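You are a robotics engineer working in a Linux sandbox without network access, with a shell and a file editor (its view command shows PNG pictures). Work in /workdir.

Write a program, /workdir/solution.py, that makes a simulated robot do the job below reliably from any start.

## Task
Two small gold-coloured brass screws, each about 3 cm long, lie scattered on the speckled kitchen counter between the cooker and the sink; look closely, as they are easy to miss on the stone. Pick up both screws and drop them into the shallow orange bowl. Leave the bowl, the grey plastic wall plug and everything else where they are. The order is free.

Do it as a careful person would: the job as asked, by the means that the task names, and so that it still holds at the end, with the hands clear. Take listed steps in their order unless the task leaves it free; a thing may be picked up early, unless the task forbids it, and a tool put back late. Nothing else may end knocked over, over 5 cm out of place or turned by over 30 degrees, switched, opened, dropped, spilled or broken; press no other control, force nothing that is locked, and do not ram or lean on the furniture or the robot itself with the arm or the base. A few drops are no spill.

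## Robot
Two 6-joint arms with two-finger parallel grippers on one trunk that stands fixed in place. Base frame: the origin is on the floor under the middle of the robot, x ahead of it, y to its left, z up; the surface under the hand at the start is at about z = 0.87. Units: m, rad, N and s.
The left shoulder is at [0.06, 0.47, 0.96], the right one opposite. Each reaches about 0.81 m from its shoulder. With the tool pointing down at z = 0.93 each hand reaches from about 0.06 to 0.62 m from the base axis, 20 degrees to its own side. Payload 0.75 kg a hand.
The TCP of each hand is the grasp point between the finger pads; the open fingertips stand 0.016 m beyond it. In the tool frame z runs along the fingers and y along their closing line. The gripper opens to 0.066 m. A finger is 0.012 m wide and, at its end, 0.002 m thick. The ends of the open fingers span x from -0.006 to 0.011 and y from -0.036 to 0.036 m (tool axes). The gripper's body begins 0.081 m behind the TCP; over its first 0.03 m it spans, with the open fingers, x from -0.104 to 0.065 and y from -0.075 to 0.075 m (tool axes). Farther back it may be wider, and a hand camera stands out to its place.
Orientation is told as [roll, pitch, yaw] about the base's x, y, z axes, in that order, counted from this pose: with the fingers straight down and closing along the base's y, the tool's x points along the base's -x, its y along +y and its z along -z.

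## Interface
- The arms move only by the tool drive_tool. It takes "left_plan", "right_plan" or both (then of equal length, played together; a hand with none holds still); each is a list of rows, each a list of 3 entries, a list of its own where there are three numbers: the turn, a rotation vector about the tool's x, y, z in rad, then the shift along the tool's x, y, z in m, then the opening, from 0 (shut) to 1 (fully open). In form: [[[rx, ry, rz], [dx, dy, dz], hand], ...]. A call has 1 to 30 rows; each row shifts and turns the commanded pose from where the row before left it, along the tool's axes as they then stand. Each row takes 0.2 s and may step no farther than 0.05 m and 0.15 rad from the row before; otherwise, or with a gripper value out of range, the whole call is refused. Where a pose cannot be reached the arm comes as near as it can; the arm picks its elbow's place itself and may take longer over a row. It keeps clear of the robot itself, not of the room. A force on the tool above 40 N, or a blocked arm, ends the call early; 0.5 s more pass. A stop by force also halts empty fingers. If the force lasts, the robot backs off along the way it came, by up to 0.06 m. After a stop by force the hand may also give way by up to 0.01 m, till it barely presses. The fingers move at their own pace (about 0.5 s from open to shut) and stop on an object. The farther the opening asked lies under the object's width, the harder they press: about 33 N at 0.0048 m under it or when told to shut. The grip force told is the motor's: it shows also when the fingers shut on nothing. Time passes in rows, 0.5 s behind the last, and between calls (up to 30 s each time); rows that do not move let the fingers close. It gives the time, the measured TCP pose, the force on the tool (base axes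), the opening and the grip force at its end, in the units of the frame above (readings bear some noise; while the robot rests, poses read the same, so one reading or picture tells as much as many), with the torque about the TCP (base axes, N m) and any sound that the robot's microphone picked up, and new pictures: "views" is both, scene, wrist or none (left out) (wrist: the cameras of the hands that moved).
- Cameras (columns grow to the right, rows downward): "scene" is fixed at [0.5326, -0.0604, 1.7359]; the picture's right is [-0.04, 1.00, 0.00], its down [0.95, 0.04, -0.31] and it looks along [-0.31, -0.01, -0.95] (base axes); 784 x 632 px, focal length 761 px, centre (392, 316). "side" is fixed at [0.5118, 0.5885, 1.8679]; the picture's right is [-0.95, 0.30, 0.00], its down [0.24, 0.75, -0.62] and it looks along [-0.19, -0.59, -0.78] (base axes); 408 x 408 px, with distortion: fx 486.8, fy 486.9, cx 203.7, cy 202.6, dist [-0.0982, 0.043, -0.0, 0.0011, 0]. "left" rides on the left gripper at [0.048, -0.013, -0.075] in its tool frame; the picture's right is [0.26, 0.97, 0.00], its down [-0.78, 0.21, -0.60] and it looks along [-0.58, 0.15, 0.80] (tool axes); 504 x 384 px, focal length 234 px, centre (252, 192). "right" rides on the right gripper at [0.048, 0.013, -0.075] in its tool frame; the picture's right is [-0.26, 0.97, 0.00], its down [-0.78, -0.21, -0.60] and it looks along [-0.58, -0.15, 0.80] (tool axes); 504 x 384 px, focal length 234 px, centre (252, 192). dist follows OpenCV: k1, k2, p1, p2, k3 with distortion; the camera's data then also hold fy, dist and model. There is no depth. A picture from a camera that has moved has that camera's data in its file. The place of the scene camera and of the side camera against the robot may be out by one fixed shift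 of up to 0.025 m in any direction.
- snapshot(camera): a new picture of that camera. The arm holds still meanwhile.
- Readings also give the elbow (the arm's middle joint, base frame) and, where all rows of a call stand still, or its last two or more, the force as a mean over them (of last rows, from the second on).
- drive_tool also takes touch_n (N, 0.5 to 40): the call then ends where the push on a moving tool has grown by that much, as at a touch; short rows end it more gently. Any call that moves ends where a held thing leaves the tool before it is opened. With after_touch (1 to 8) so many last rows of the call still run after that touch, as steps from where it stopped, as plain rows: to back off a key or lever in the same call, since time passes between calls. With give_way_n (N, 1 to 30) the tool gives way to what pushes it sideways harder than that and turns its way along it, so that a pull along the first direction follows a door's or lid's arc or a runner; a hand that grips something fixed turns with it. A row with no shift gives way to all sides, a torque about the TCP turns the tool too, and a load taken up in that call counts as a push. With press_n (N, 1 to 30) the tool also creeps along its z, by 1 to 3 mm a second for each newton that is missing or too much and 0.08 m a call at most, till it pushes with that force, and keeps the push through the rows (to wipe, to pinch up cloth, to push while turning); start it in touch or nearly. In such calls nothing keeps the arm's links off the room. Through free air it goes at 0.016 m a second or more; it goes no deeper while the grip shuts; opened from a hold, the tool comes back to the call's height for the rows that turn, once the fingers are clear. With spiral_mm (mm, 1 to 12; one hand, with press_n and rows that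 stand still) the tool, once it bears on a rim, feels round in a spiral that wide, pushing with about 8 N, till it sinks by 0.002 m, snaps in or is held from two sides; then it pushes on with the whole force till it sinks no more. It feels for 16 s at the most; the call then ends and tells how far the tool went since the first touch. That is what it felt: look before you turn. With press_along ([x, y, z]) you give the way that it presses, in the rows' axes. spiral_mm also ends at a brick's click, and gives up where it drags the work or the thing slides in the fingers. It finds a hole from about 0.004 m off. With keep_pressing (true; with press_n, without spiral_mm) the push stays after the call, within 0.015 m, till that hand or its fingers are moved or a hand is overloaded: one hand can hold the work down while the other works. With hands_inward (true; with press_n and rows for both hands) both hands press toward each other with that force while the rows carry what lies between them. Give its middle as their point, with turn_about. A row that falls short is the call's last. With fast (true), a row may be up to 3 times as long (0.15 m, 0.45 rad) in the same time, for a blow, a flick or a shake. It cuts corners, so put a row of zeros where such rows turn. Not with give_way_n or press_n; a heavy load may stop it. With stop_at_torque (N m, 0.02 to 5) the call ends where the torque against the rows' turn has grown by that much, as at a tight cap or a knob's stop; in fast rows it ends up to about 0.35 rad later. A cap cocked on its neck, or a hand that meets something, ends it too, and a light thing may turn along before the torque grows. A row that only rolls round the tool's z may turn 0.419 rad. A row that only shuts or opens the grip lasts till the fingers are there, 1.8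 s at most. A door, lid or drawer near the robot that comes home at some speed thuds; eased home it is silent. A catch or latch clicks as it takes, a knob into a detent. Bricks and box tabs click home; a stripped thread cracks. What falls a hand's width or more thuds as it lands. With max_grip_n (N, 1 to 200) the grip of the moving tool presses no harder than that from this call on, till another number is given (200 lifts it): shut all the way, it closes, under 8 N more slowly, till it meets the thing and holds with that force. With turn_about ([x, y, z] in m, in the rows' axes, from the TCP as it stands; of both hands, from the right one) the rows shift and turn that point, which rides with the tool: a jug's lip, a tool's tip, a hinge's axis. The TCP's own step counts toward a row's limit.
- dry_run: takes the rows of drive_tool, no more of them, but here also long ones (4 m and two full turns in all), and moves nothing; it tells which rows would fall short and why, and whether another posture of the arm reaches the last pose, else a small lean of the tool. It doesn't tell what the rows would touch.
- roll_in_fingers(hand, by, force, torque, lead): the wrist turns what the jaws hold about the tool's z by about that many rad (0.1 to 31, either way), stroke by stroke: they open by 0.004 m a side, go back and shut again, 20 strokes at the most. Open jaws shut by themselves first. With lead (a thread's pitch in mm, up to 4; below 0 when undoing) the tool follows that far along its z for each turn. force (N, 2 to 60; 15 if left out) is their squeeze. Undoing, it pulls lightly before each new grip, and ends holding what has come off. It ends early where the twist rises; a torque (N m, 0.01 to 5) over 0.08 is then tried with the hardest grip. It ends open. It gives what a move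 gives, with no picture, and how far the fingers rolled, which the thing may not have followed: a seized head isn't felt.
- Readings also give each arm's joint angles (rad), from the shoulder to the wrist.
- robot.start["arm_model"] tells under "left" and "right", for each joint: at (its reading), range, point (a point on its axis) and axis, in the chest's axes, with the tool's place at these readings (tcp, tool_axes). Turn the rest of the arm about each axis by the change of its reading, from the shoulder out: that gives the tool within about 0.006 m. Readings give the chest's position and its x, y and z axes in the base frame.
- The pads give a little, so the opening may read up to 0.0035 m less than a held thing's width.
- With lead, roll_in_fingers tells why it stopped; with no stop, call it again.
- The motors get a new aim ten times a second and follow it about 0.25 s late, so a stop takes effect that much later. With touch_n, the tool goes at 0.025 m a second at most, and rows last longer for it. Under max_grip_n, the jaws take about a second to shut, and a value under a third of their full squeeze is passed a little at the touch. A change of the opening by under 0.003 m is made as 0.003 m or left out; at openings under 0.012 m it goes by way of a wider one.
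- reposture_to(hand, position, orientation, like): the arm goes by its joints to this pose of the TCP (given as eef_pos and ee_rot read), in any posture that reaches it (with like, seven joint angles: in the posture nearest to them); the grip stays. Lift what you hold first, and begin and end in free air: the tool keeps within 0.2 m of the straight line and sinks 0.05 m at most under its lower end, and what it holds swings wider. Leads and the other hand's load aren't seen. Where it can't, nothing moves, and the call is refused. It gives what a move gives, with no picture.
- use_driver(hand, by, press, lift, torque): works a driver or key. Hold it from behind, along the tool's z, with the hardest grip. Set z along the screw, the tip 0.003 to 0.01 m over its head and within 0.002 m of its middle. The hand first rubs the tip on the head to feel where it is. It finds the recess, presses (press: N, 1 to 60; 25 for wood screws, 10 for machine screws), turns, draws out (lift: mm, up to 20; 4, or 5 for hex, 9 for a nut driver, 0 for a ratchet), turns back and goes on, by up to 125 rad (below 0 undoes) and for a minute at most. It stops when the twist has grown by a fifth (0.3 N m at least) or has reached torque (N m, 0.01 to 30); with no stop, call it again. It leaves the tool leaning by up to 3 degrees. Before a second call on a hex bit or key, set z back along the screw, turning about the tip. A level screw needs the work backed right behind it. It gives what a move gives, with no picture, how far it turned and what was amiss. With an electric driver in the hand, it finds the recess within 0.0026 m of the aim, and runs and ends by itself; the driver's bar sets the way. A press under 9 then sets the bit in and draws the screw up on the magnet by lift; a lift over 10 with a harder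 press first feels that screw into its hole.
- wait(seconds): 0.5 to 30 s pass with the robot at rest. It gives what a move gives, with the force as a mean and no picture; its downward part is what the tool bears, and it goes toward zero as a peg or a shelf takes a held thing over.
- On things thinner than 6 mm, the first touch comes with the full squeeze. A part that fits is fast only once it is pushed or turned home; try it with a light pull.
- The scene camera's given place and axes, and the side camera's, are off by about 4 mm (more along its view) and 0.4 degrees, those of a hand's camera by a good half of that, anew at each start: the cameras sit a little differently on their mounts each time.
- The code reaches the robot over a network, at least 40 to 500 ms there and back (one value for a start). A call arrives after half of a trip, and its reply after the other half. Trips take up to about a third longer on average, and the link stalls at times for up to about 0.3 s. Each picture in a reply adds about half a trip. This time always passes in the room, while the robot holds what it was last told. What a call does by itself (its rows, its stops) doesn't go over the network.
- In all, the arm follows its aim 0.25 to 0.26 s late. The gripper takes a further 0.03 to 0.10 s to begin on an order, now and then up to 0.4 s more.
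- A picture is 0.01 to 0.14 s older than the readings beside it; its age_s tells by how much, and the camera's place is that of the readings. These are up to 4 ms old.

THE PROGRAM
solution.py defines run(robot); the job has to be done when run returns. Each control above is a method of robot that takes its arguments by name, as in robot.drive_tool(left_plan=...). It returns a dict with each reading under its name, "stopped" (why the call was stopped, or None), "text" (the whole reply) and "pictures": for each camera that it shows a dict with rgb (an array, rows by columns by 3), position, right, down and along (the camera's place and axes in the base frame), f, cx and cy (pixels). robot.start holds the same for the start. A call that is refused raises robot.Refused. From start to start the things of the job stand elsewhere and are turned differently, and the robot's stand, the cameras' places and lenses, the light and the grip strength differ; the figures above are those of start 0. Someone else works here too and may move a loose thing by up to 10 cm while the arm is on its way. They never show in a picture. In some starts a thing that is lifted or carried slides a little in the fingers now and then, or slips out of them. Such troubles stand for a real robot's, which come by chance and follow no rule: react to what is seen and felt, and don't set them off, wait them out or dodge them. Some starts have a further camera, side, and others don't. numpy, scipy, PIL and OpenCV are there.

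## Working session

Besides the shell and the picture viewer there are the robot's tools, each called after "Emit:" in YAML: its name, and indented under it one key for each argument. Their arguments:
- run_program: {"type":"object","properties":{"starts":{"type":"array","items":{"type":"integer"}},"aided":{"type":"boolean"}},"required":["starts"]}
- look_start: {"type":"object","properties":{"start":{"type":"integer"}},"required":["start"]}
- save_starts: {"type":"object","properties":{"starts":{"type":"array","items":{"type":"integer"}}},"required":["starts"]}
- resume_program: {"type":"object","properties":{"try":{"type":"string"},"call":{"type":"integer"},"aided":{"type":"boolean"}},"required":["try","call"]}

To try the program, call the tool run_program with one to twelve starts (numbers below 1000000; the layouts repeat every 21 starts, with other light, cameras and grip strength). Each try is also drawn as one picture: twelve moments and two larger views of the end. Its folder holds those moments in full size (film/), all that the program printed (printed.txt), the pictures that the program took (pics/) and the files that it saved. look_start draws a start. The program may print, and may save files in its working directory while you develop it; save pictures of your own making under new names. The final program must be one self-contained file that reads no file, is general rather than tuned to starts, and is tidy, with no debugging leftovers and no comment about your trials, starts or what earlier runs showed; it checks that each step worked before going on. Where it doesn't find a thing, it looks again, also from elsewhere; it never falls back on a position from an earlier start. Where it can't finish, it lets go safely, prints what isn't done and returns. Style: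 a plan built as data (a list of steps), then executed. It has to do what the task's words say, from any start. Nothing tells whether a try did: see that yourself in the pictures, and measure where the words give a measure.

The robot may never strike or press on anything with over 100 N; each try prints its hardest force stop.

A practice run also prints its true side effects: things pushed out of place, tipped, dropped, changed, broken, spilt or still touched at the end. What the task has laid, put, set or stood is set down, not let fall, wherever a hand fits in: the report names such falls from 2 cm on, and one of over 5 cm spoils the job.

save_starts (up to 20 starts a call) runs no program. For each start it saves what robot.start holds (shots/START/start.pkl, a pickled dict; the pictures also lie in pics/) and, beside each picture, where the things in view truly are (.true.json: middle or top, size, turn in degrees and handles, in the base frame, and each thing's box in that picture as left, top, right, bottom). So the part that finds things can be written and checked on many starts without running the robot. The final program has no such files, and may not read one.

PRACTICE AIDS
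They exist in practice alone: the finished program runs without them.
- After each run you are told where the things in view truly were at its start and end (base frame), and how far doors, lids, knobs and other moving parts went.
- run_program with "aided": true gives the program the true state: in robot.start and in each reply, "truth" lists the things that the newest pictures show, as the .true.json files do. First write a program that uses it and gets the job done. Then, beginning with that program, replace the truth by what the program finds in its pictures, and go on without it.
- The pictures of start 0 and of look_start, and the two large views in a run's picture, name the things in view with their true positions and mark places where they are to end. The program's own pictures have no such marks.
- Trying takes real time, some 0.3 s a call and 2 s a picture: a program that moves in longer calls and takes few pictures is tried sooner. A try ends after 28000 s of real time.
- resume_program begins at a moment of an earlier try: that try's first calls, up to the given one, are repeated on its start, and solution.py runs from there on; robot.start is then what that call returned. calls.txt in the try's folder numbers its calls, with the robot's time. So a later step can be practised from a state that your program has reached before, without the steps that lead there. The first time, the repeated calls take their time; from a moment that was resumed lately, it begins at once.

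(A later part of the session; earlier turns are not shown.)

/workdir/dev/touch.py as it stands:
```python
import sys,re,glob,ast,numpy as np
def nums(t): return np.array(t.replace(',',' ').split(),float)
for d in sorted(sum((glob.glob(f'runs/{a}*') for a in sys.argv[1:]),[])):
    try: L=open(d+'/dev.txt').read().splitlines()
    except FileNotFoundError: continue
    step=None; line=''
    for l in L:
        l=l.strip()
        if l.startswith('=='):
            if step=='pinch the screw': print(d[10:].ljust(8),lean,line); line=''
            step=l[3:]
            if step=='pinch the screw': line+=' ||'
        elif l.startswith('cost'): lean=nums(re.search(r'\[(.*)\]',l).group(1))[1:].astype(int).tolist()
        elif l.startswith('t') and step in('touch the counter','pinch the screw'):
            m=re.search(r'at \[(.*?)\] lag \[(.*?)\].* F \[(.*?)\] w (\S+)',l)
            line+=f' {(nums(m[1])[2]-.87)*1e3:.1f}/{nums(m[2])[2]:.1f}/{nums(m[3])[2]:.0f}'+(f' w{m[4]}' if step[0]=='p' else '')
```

```bash
cd /workdir && python dev/touch.py 012; python dev/summ.py 012 | cut -c1-250; grep -B9 -A4 FAILED runs/012_start28/dev.txt | cut -c1-170; grep -A1 "== pinch" runs/012_*/dev.txt | grep " w " | sed 's/.*start\([0-9]*\).* w /\1 /'; grep -n "^    bowl" runs/012_start29/dev.txt | awk '{print $1,$3,$4,$5}' | uniq -f1 | head -40 | tr '\n' ';'
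```

```text
tart24   [0, 0]  3.4/5.9/6 1.2/6.7/10 1.1/9.6/15 1.2/7.0/9 || 1.4/7.0/11 w0.0062
tart24   [-20, 0]  4.8/1.8/1 3.7/3.7/1 3.7/6.7/6 3.7/9.7/11 3.7/4.7/2 || 4.1/4.7/3 w0.0062
tart24   [-40, -26]  11.1/2.5/4 10.2/4.6/7 10.2/7.6/6 10.0/10.4/9 9.7/5.3/3 10.5/0.9/4 8.5/1.9/5 8.4/4.8/6 8.2/7.7/7 8.1/2.8/3 || 8.7/3.2/2 w0.0055
tart25   [0, 0]  4.3/4.9/6 0.8/4.4/7 -0.3/6.3/14 -0.3/9.3/20 -0.3/5.4/12 || 0.2/5.5/10 w0.0063
tart25   [0, 0]  4.3/4.9/6 1.2/4.8/6 -0.3/6.4/9 -0.3/9.4/16 -0.3/5.8/9 || 0.3/5.8/7 w0.0063
tart25   [-40, 16]  9.5/-1.3/3 8.6/0.8/4 7.1/2.2/5 6.9/5.0/7 7.0/8.2/9 6.9/3.1/4 || 6.7/2.7/3 w0.0055
tart27   [-4, 0]  3.9/4.4/7 1.5/5.0/9 1.4/7.9/14 1.4/5.4/12 || 1.6/5.5/10 w0.0061
tart27   [0, 0]  2.6/3.3/2 1.3/5.1/10 1.3/8.1/17 1.3/4.3/6 || 1.5/4.3/4 w0.0061
tart27   [-32, 2]  7.3/2.7/4 4.8/3.2/4 4.2/5.6/8 4.2/8.6/11 4.1/4.1/5 || 4.4/4.0/6 w0.0061
tart28   [0, 0]  5.2/1.7/11 5.2/4.7/16 5.2/2.7/14 || 5.1/2.7/11 w0.016
tart28   [0, 0]  5.1/2.2/5 5.1/5.2/13 5.1/3.2/8 || 5.2/3.1/12 w0.0062
tart28   [0, 0]  5.2/3.6/7 4.7/6.1/18 4.7/4.6/17 || 4.7/4.5/17 w0.0203
tart28   [0, 0]  5.0/4.0/11 4.9/6.9/20 4.9/5.0/16 || 5.0/5.3/12 w0.0062
tart29   [0, 0]  5.0/7.8/6 3.6/9.4/16 3.6/12.4/20 3.7/8.9/13 || 3.4/8.6/12 w0.0062
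tart29   [-40, 18]  11.2/4.0/4 9.4/5.2/4 8.8/7.6/5 8.2/10.0/8 8.2/13.0/10 8.1/8.5/5 || 7.5/7.2/5 w0.0054
tart29   [0, 0]  3.8/7.2/5 3.7/10.1/16 3.7/8.2/11 || 3.9/8.2/9 w0.0061
tart30   [-12, 0]  4.8/5.2/3 2.9/6.3/5 2.2/8.7/7 -0.9/8.6/6 -3.0/9.5/12 -3.1/12.4/16 -3.0/9.7/14 || -2.7/9.8/2 w0.006
tart30   [0, 0]  6.1/6.5/5 2.6/6.0/5 1.1/7.5/11 1.0/10.4/15 1.1/7.1/10 || 0.9/7.1/3 w0.006
tart30   [-32, -4]  8.1/6.3/5 5.6/6.8/5 2.9/7.1/6 1.3/8.5/8 1.2/11.4/14 1.3/8.2/10 || 1.4/7.9/4 w0.006
012_start24 Fmax 28 regmin (12, 12) cnt 001120012221100123122 w 062,062,055,055,055,055,055 drop ['0.49', '0.45'] cost 19.16 bowlmove [0.  0.1 0.1 0. ]
    touch [(4, '-0.1 -0.4 -0.2 h 1.4'), (5, '-2.1 -1.0 -0.6 h 4.1'), (5, '0.7 0.9 -0.2 h 22.3'), (5, '-2.6 1.0 -1.6 h 8.3')] ["== FAILED the bowl is in the fingers' way"] 
012_start25 Fmax 29 regmin (42, 42) cnt 00111000100122 w 063,063,055,055,055,055,055 drop ['1.55', '1.6'] cost 10.13 bowlmove [0.2 0.  0.1]
    touch [(5, '1.5 -0.0 -0.4 h 0.1'), (5, '-0.7 -1.0 1.0 h 0.3'), (6, '3.8 0.9 0.8 h 7.2')] [] 
012_start27 Fmax 33 regmin (18, 18) cnt 001122 w 061,061,061,061,061,061,061 drop ['0.23', '0.23'] cost 2.31 bowlmove [0.  0.1 0. ]
    touch [(4, '-0.8 -0.4 0.0 h 1.5'), (4, '0.5 0.4 -0.5 h 1.5'), (5, '3.5 -0.2 0.1 h 4.5')] [] 
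012_start28 Fmax 27 regmin (14, 14) cnt 00111311322 w 16,062,059,059,203,062,062,062 drop ['0.19', '0.19'] cost 0.46 bowlmove [0.4 0.1 0.1 0.1]
    touch [(3, '1.1 1.0 -0.2 h 5.1'), (3, '1.0 0.1 0.4 h 5.3'), (3, '0.6 -0.3 0.8 h 4.7'), (3, '-1.6 0.5 0.8 h 4.7')] ['== FAILED the fingers closed on nothing', '== FAILED the fingers closed on nothing'] 
012_start29 Fmax 34 regmin (17, 17) cnt 001132 w 062,054,053,053,061,058,058 drop ['0.3', '0.63'] cost 10.62 bowlmove [71.8  0.3  0.1]
    touch [(4, '0.3 -0.8 0.1 h 3.7'), (6, '2.5 -1.5 -1.8 h 8.8'), (3, '0.3 0.2 -0.2 h 3.9')] [] 
012_start30 Fmax 28 regmin (11, 11) cnt 002132 w 06,06,06,06,06,06,06 drop ['3.45', '3.34'] cost 2.6 bowlmove [0.1 0.1 0. ]
    touch [(7, '0.5 2.6 0.8 h -2.8'), (5, '-0.5 -0.1 0.1 h 0.9'), (6, '-6.2 -1.5 -0.2 h 1.7')] [] 
    t13.3 left at [0.306  0.1534 0.8752] lag [ 1.5 -0.6  1.7] [ 0.2 -0.4 -0.1] F [3.1, -3.8, 10.7] w 0.0215 g0.7 None []
    t14.6 left at [0.3061 0.1533 0.8752] lag [ 1.7 -0.7  4.7] [ 0.2 -0.4 -0.1] F [2.7, -6.4, 16.4] w 0.0218 g2.0 None []
    t16.0 left at [0.3061 0.1534 0.8752] lag [ 1.7 -0.6  2.7] [ 0.2 -0.4 -0.1] F [4.1, -6.0, 13.5] w 0.0218 g1.1 None []
    reg 96/96 [-11.7 -11.    4.1] [ 1.  -0.9  1.4]
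    bowl [0.5197 0.2324] sectors 36 out 0.00
    bars [([0.3045, 0.1538], 23, 0.327, 0.94)]
    miss 1.1 1.0 -0.2 h 5.1
    == pinch the screw
    t23.3 left at [0.3049 0.1562 0.8751] lag [0.7 2.2 2.7] [ 0.6 -0.3 -0.1] F [-3.2, 3.5, 11.4] w 0.016 g5.3 None []
    == FAILED the fingers closed on nothing
    == move the hands out of the view
    t25.8 left at [0.3053 0.1595 0.9688] lag [  0.    3.4 -16.2] [ 1.8  0.9 -0.2] F [0.1, 1.5, -9.9] w 0.0 g4.0 None []
    t29.1 left at [0.3011 0.4694 1.1235] lag [ 1.1 -0.7 -6.5] [-0.1  0.7  0.2] F [-3.0, -1.4, -9.6] w 0.0659 g0.1 None []
    == look over the counter
--
    t94.5 left at [0.295  0.2836 0.8752] lag [1.7 0.9 3.6] [ 0.4 -0.6 -0.4] F [1.4, -2.2, 7.1] w 0.0211 g0.0 None []
    t95.8 left at [0.2951 0.2838 0.8747] lag [1.8 1.1 6.1] [ 0.4 -0.7 -0.4] F [3.3, -1.5, 17.6] w 0.0211 g0.0 None []
    t97.1 left at [0.2951 0.2838 0.8747] lag [1.8 1.1 4.6] [ 0.4 -0.7 -0.4] F [1.6, -0.9, 16.7] w 0.0211 g0.0 None []
    reg 69/69 [-12.3  -8.3   4.4] [ 0.9 -0.9  1.3]
    bowl [0.5201 0.2329] sectors 36 out 0.00
    bars [([0.2944, 0.284], -46, 0.279, 0.91), ([0.2514, 0.2978], 89, 0.062, 0.0)]
    miss 0.6 -0.3 0.8 h 4.7
    == pinch the screw
    t104.3 left at [0.2952 0.2839 0.8747] lag [1.9 1.3 4.5] [ 0.1 -1.  -0.3] F [2.6, -2.2, 17.2] w 0.0203 g6.6 None []
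    == FAILED the fingers closed on nothing
    == move the hands out of the view
    t106.8 left at [0.2926 0.2883 0.9744] lag [ -1.8   4.2 -10.6] [ 1.2  1.  -0.1] F [2.5, 0.6, -10.0] w 0.0004 g0.1 None []
    t109.7 left at [0.2991 0.4706 1.1278] lag [-0.9  0.5 -2.2] [-0.1 -0.2 -0.5] F [-8.2, -2.1, -11.1] w 0.0655 g0.0 None []
    == look over the counter
24 0.0062 g7.8 None []
24 0.0062 g8.2 None []
24 0.0055 g7.9 None []
25 0.0063 g8.1 None []
25 0.0063 g6.3 None []
25 0.0055 g7.9 None []
27 0.0061 g7.4 None []
27 0.0061 g7.7 None []
27 0.0061 g7.8 None []
28 0.016 g5.3 None []
28 0.0062 g9.9 None []
28 0.0203 g6.6 None []
28 0.0062 g9.8 None []
29 0.0062 g7.1 None []
29 0.0054 g8.7 None []
29 0.0061 g8.9 None []
30 0.006 g8.0 None []
30 0.006 g8.0 None []
30 0.006 g7.5 None []
5: [ 0.4491 -0.0305];13: [ 0.4495 -0.0303];19: [ 0.4887 -0.0913];24: [ 0.4886 -0.0912];33: [ 0.4885 -0.0911];51: [ 0.488 -0.0908];59: [ 0.4881 -0.0908];65: [ 0.488 -0.0908];70: [ 0.4882 -0.0907];81: [ 0.4883 -0.0906];90: [ 0.4882 -0.0907];94: [ 0.4875 -0.0905];99: [ 0.4879 -0.0917];105: [ 0.4873 -0.0903];111: [ 0.4877 -0.0909];119: [ 0.4879 -0.0908];125: [ 0.4879 -0.0909];130: [ 0.4878 -0.0909];151: [ 0.487 -0.0906];156: [ 0.4871 -0.0902];162: [ 0.4871 -0.0904];168: [ 0.4878 -0.091;
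```

```bash
cd /workdir && wc -l dev/main.py && sed -n 1,330p dev/main.py
```

```text
842 dev/main.py
"""Pick the two brass screws off the stone counter and drop them into the orange bowl.

Places are told in the frame of the map: a top view of the counter made from the scene camera.
Each hand picture is matched to the stone's speckle in that map, which tells where the hand truly is.
"""
import copy
from dataclasses import dataclass
from itertools import product

import cv2
import numpy as np
from scipy.ndimage import map_coordinates
from scipy.optimize import least_squares
from scipy.spatial.transform import Rotation

MM = 0.001
COUNTER = 0.87
SCREW_COUNT = 2
SCREW_LENGTH, SCREW_RADIUS = 0.030, 0.003
BOWL_WALL = np.array([[0.0, 0.005], [0.032, 0.005], [0.048, 0.009], [0.062, 0.020],
                      [0.070, 0.035], [0.0735, 0.051]])          # (radius, height)
BOWL_FLOOR, (BOWL_RADIUS, BOWL_HEIGHT) = BOWL_WALL[0, 1], BOWL_WALL[-1]
MAP_CORNER, MAP_SHAPE = np.array([0.15, -0.55]), (700, 1100)     # 1 mm a cell

TOOL_DOWN = np.diag([-1.0, 1.0, -1.0])
TIP = np.array([0.002, 0.0, 0.016])                              # middle of the fingertips, from the TCP
FULL_GAP, RELEASE_GAP = 0.066, 0.016
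HELD_WIDTHS = (0.0015, 0.012)                                    # the opening with a screw between the fingers
PINCH_WAYS = [(0.022, 0.0), (0.016, 0.005), (0.016, -0.005)]     # (gap, shift along the screw), tried in turn
TRAVEL = 0.095                                                   # fingertips over the counter, clear of the rim
SLACK = 0.02                                                     # a rising hand trails its aim by about this much
GRIP_FORCE = 8                                                   # ample for a screw, and too little to shoot it out
TOUCH_FORCE = 10                                                 # more than the joints' friction on the way down
TOO_COSTLY = 60                                                  # a pose that costs more is out of reach or blocked
FAINT, CLEAR, SURE = 0.05, 0.09, 0.11                            # how well a screw stands out
SEARCH_PLACES = [(0.31, 0.26), (0.42, 0.26), (0.53, 0.2), (0.5, 0.05), (0.4, 0.05), (0.3, 0.07)]
MAX_ROUNDS = 24
DEV = lambda *a, _f=open("dev.txt", "w", buffering=1): print("   ", *a, file=_f)


class StepFailed(Exception):
    """A step did not have its effect."""


class NothingFound(Exception):
    """No camera shows anything more to work on."""


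# ---------------------------------------------------------------- geometry

def turn(vector):
    return Rotation.from_rotvec(vector).as_matrix()


def turn_between(first, second):
    """The rotation vector, in base axes, that takes the first axes to the second."""
    return Rotation.from_matrix(second @ first.T).as_rotvec()


def heading(angle):
    return np.array([np.cos(angle), np.sin(angle)])


def line_angle(angle):
    """An angle between two undirected lines, folded to within a quarter turn."""
    return (angle + np.pi / 2) % np.pi - np.pi / 2


@dataclass
class Pose:
    """The middle of the fingertips and the tool's axes."""
    tip: np.ndarray
    axes: np.ndarray

    @property
    def height(self):
        return self.tip[2] - COUNTER

    def at_height(self, height):
        """This pose slid along the fingers to that height over the counter."""
        along = self.axes[:, 2]
        return Pose(self.tip + along * (height - self.height) / along[2], self.axes)

    def raised(self, by):
        return Pose(self.tip + (0, 0, by), self.axes)

    def toward(self, other, part):
        return Pose(self.tip + part * (other.tip - self.tip),
                    turn(part * turn_between(self.axes, other.axes)) @ self.axes)

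    def off(self, other):
        """Distance and angle to the other pose."""
        return np.linalg.norm(other.tip - self.tip), np.linalg.norm(turn_between(self.axes, other.axes))


@dataclass
class Screw:
    place: np.ndarray
    angle: float
    score: float

    @property
    def point(self):
        return np.append(self.place, COUNTER + SCREW_RADIUS)

    def distance_to(self, place):
        along = np.clip((place - self.place) @ heading(self.angle), -SCREW_LENGTH / 2, SCREW_LENGTH / 2)
        return np.linalg.norm(place - self.place - along * heading(self.angle))

    def same_as(self, other):
        return other.distance_to(self.place) < 0.004

    def twist_from(self, pose):
        """The turn about the vertical that brings the fingers' faces in line with the screw."""
        return line_angle(self.angle - np.arctan2(pose.axes[1, 0], pose.axes[0, 0]))


# ---------------------------------------------------------------- seeing

def blur(image, sigma):
    return cv2.GaussianBlur(image, (0, 0), sigma)


def median(image, size, scale, zero=0):
    """A median filter for small values, by way of 8 bits."""
    coded = np.clip(image * scale + zero + 0.5, 0, 255).astype(np.uint8)
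    return (cv2.medianBlur(coded, size).astype(np.float32) - zero) / scale


def disc(size):
    return cv2.getStructuringElement(cv2.MORPH_ELLIPSE, (size, size))


class View:
    """A picture with its pinhole camera."""

    def __init__(self, picture):
        self.lens = np.array([[picture["f"], 0, picture["cx"] - 0.5],
                              [0, picture.get("fy", picture["f"]), picture["cy"] - 0.5], [0, 0, 1]])
        self.rgb = np.ascontiguousarray(picture["rgb"], np.uint8)
        if picture.get("dist") is not None:
            self.rgb = cv2.undistort(self.rgb, self.lens, np.array(picture["dist"], float))
        self.position = np.array(picture["position"], float)
        self.axes = Rotation.from_matrix(np.column_stack([picture[k] for k in ("right", "down", "along")])).as_matrix()

    def moved(self, shift, rotation, pivot):
        view = copy.copy(self)
        view.position = pivot + shift + rotation @ (self.position - pivot)
        view.axes = rotation @ self.axes
        return view

    def pixels(self, points):
        seen = (points - self.position) @ self.axes @ self.lens.T
        return seen[..., :2] / seen[..., 2:]

    def places(self, pixels, height):
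        """Where the rays of these pixels pass that height over the counter."""
        rays = np.column_stack([pixels, np.ones(len(pixels))]) @ np.linalg.inv(self.lens).T @ self.axes.T
        return self.position[:2] + rays[:, :2] * (COUNTER + height - self.position[2]) / np.minimum(rays[:, 2:], -1e-3)


class TopView:
    """A view redrawn from straight above on the map's grid, for things at one height."""

    def __init__(self, view, height=0.0):
        above = view.position[2] - COUNTER - height
        sharp_within = np.sqrt(3 * MM * view.lens[0, 0] * above)
        cell = (view.position[:2] - MAP_CORNER) / MM
        self.first = np.clip(cell - sharp_within / MM, 0, np.array(MAP_SHAPE) - 64).astype(int)
        last = np.clip(cell + sharp_within / MM, self.first + 64, MAP_SHAPE).astype(int)
        self.corner = MAP_CORNER + self.first * MM
        rows, columns = last - self.first
        origin = np.append(self.corner - MM / 4 - view.position[:2], -above)
        warp = view.lens @ view.axes.T @ np.column_stack([[0, MM / 2, 0], [MM / 2, 0, 0], origin])
        rgba = np.dstack([view.rgb, np.full(view.rgb.shape[:2], 255, np.uint8)])
        fine = cv2.warpPerspective(rgba, warp, (2 * columns, 2 * rows), flags=cv2.INTER_LINEAR | cv2.WARP_INVERSE_MAP)
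        image = cv2.resize(fine, (columns, rows), interpolation=cv2.INTER_AREA).astype(np.float32)
        x, y = np.ogrid[:rows, :columns]
        x, y = origin[0] + x * MM, origin[1] + y * MM
        ahead = x * view.axes[0, 2] + y * view.axes[1, 2] - above * view.axes[2, 2] > 0
        self.seen = (image[..., 3] > 254) & ahead & (x * x + y * y + above * above < sharp_within ** 2)
        self.rgb = image[..., :3]
        self.grey = self.rgb.mean(2)

    def stone(self):
        """Where the speckled stone shows: a wide area that is rough in every direction."""
        level = blur(self.grey, 5)
        dx, dy = np.gradient(blur(self.grey, 0.8)) / (level + 25)
        rough = np.min([median(np.abs(dx * c + dy * s), 11, 2000) for c, s in heading(np.arange(4) * np.pi / 4).T], 0)
        rough[~self.seen] = 0
        plain = rough > 0.015
        if plain.sum() < 400:
            return np.zeros_like(self.seen)
        glare = level > 1.25 * np.median(level[plain])
        mask = rough > np.where(glare, 0.006, max(0.011, 0.33 * np.median(rough[plain])))
        mask = cv2.morphologyEx(mask.astype(np.uint8), cv2.MORPH_OPEN, disc(13))
        _, labels, stats, _ = cv2.connectedComponentsWithStats(mask)
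        areas = stats[:, cv2.CC_STAT_AREA] * (np.arange(len(stats)) > 0)
        return (areas > 0.05 * areas.max())[labels]

    def flanks(self, mask, screw):
        """How much of the ground beside the screw lies in the mask, on the side where that is least."""
        along, across = np.mgrid[-13:14, 5:14].reshape(2, -1, 1)
        middle = (screw.place - self.corner) / MM + along * heading(screw.angle)
        return min(map_coordinates(mask.astype(np.uint8), (middle + side * across * heading(screw.angle + np.pi / 2)).T,
                                   order=0).mean() for side in (-1, 1))

    def speckle(self):
        """The stone's pattern at even contrast, and zero elsewhere."""
        detail = blur(self.grey, 0.8) - blur(self.grey, 4)
        return (detail / (np.sqrt(blur(detail * detail, 6)) + 2) * self.stone()).astype(np.float32)


def match_speckle(pattern, view, search):
    """Pixels of the view, and the places in the map that show the same piece of stone."""
    half = 14
    top = TopView(view)
    own = top.speckle()
    padded = np.pad(pattern, half + search)
    places, shifts = [], []
    for i, j in product(range(half, own.shape[0] - half, half), range(half, own.shape[1] - half, half)):
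        piece = own[i - half:i + half + 1, j - half:j + half + 1]
        cells = np.argwhere(piece != 0)
        if len(cells) < 0.6 * piece.size:
            continue
        a, b = top.first + (i, j)
        window = padded[a:a + 2 * (half + search) + 1, b:b + 2 * (half + search) + 1]
        fit = cv2.matchTemplate(window, piece, cv2.TM_CCORR) / len(cells)
        u, v = np.unravel_index(np.argmax(fit), fit.shape)
        if fit[u, v] < 0.25 or min(u, v) == 0 or max(u, v) == 2 * search:
            continue
        fine = [(low - high) / (2 * (low + high - 2 * fit[u, v]) - 1e-9)
                for low, high in ((fit[u - 1, v], fit[u + 1, v]), (fit[u, v - 1], fit[u, v + 1]))]
        places.append(top.corner + (cells.mean(0) + (i - half, j - half)) * MM)
        shifts.append((np.add((u, v), fine) - search) * MM)
    if not places:
        return np.empty((0, 2)), np.empty((0, 2))
    places, shifts = np.array(places), np.array(shifts)
    apart = np.linalg.norm(places[:, None] - places, axis=2)
    alike = np.linalg.norm(shifts[:, None] - shifts, axis=2) < 0.0015 + 0.12 * np.minimum(apart, 0.06)
    chosen = alike[np.argmax(alike.sum(1))]
    points = np.column_stack([places, np.full(len(places), COUNTER)])
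    return view.pixels(points[chosen]), (places + shifts)[chosen]


def register(pattern, view, pivot, guess, doubt):
    """The shift and turn about the pivot (six numbers) that lay the view onto the map, or None."""
    error = guess
    for search in (45, 7, 3):
        pixels, places = match_speckle(pattern, view.moved(error[:3], turn(error[3:]), pivot), search)
        if len(pixels) < 6:
            return None

        def misfit(trial):
            miss = view.moved(trial[:3], turn(trial[3:]), pivot).places(pixels, 0.0) - places
            return np.append(miss.ravel() / (0.4 * MM), (trial - guess) / doubt)

        fit = least_squares(misfit, error, loss="soft_l1", x_scale=doubt)
        error = fit.x
    good = (np.linalg.norm(fit.fun[:-6].reshape(-1, 2), axis=1) < 2).sum()
    DEV(f"reg {good}/{len(pixels)} {(error[:3] * 1e3).round(1)} {np.degrees(error[3:]).round(1)}")
    plausible = np.linalg.norm(error[:3]) < 0.06 and np.linalg.norm(error[3:]) < 0.25
    return error if plausible and good >= max(8, 0.6 * len(pixels)) else None


def orange(rgb):
    red, green, blue = np.moveaxis(rgb.astype(np.float32), -1, 0)
    return ((red > 50) & (red - blue > 0.45 * red) & (red - green > 0.12 * red)).astype(np.uint8)


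def beyond_bowl(view, pixels, middles):
    """How far the rays of these pixels pass outside a bowl standing at each of the middles."""
    return np.min([np.linalg.norm(view.places(pixels, height) - middles[..., None, :], axis=-1) - radius
                   for radius, height in BOWL_WALL[2:]], 0)


def find_bowl(view):
    """The bowl's middle, from the part of its outline that shows, or None."""
    mask = cv2.morphologyEx(orange(view.rgb), cv2.MORPH_OPEN, disc(3))
    _, labels, stats, _ = cv2.connectedComponentsWithStats(mask)
    vivid = view.rgb[..., 0].astype(int) - view.rgb[..., 2] > 90
    counts = np.bincount(labels[vivid & (mask > 0)], minlength=len(stats))
    mask = ((counts > 60) & (counts > 0.3 * stats[:, cv2.CC_STAT_AREA]))[labels].astype(np.uint8)
    outlines = cv2.findContours(mask, cv2.RETR_EXTERNAL, cv2.CHAIN_APPROX_NONE)[0]
    if not outlines:
        return None
    pixels = np.vstack(outlines)[:, 0].astype(float)
    pixels = pixels[::max(1, len(pixels) // 300)]
    rim = view.places(pixels, BOWL_HEIGHT)
    biggest = view.places(max(outlines, key=cv2.contourArea)[:, 0], BOWL_HEIGHT)
    grid = np.median(biggest, 0) + np.mgrid[-0.1:0.1:0.004, -0.1:0.1:0.004].reshape(2, -1).T
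    misses = beyond_bowl(view, pixels, grid)
    middle = grid[np.argmax((np.abs(misses) < 0.004).sum(1) - (misses > 0.007).sum(1))]
    fitting = pixels[np.abs(beyond_bowl(view, pixels, middle)) < 0.005]
    if len(fitting) < 20:
        return None
    middle = least_squares(lambda trial: beyond_bowl(view, fitting, trial) / MM, middle, loss="soft_l1", x_scale=MM).x
    spokes = rim[np.abs(beyond_bowl(view, pixels, middle)) < 0.004] - middle
    sectors = len(np.unique(np.arctan2(spokes[:, 1], spokes[:, 0]) // np.radians(10)))
    DEV(f"bowl {middle.round(4)} sectors {sectors} out {(beyond_bowl(view, pixels, middle) > 0.007).mean():.2f}")
    return middle if sectors >= 14 else None


def fit_bar(strength, start):
    """The screw-sized bar through this cell of a top view: its middle cell, its angle, and how well it stands out."""
    along, across = np.mgrid[-40.0:41, -9.0:10]
    body = (np.abs(along) <= 19) & (np.abs(across) <= 4)

    def strip(cell, angle):
        cos, sin = heading(angle)
        cells = np.float32([cell[0] + along * cos - across * sin, cell[1] + along * sin + across * cos])
        return cv2.remap(strength, cells[1], cells[0], cv2.INTER_LINEAR), cells

    def best_along(angle):
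        means = np.convolve(strip(start, angle)[0][12:69, 8:11].mean(1), np.ones(29) / 29, "valid")
        return means.max(), start + (np.argmax(means) - 14) * heading(angle), angle

    _, cell, angle = max(map(best_along, np.arange(24) * np.pi / 24), key=lambda bar: bar[0])
    for _ in range(3):
        values, cells = strip(cell, angle)
        level = max(np.percentile(values[body], 90), 1e-6)
        weights = np.clip(values[body] - 0.3 * level, 0, 0.4 * level) + 1e-9
        cell = np.average(cells[:, body], 1, weights)
        spread = np.cov(cells[:, body], aweights=weights, bias=True)
        angle = 0.5 * np.arctan2(2 * spread[0, 1], spread[0, 0] - spread[1, 1])
    values = strip(cell, angle)[0]
    line = values[:, 8:11].mean(1)
    thirds = line[27:54].reshape(3, -1).mean(1)
    sides = max(values[26:55, 1:5].mean(), values[26:55, -5:-1].mean(), 0)
    ends = max(line[15:21].mean(), line[60:66].mean(), 0)
```

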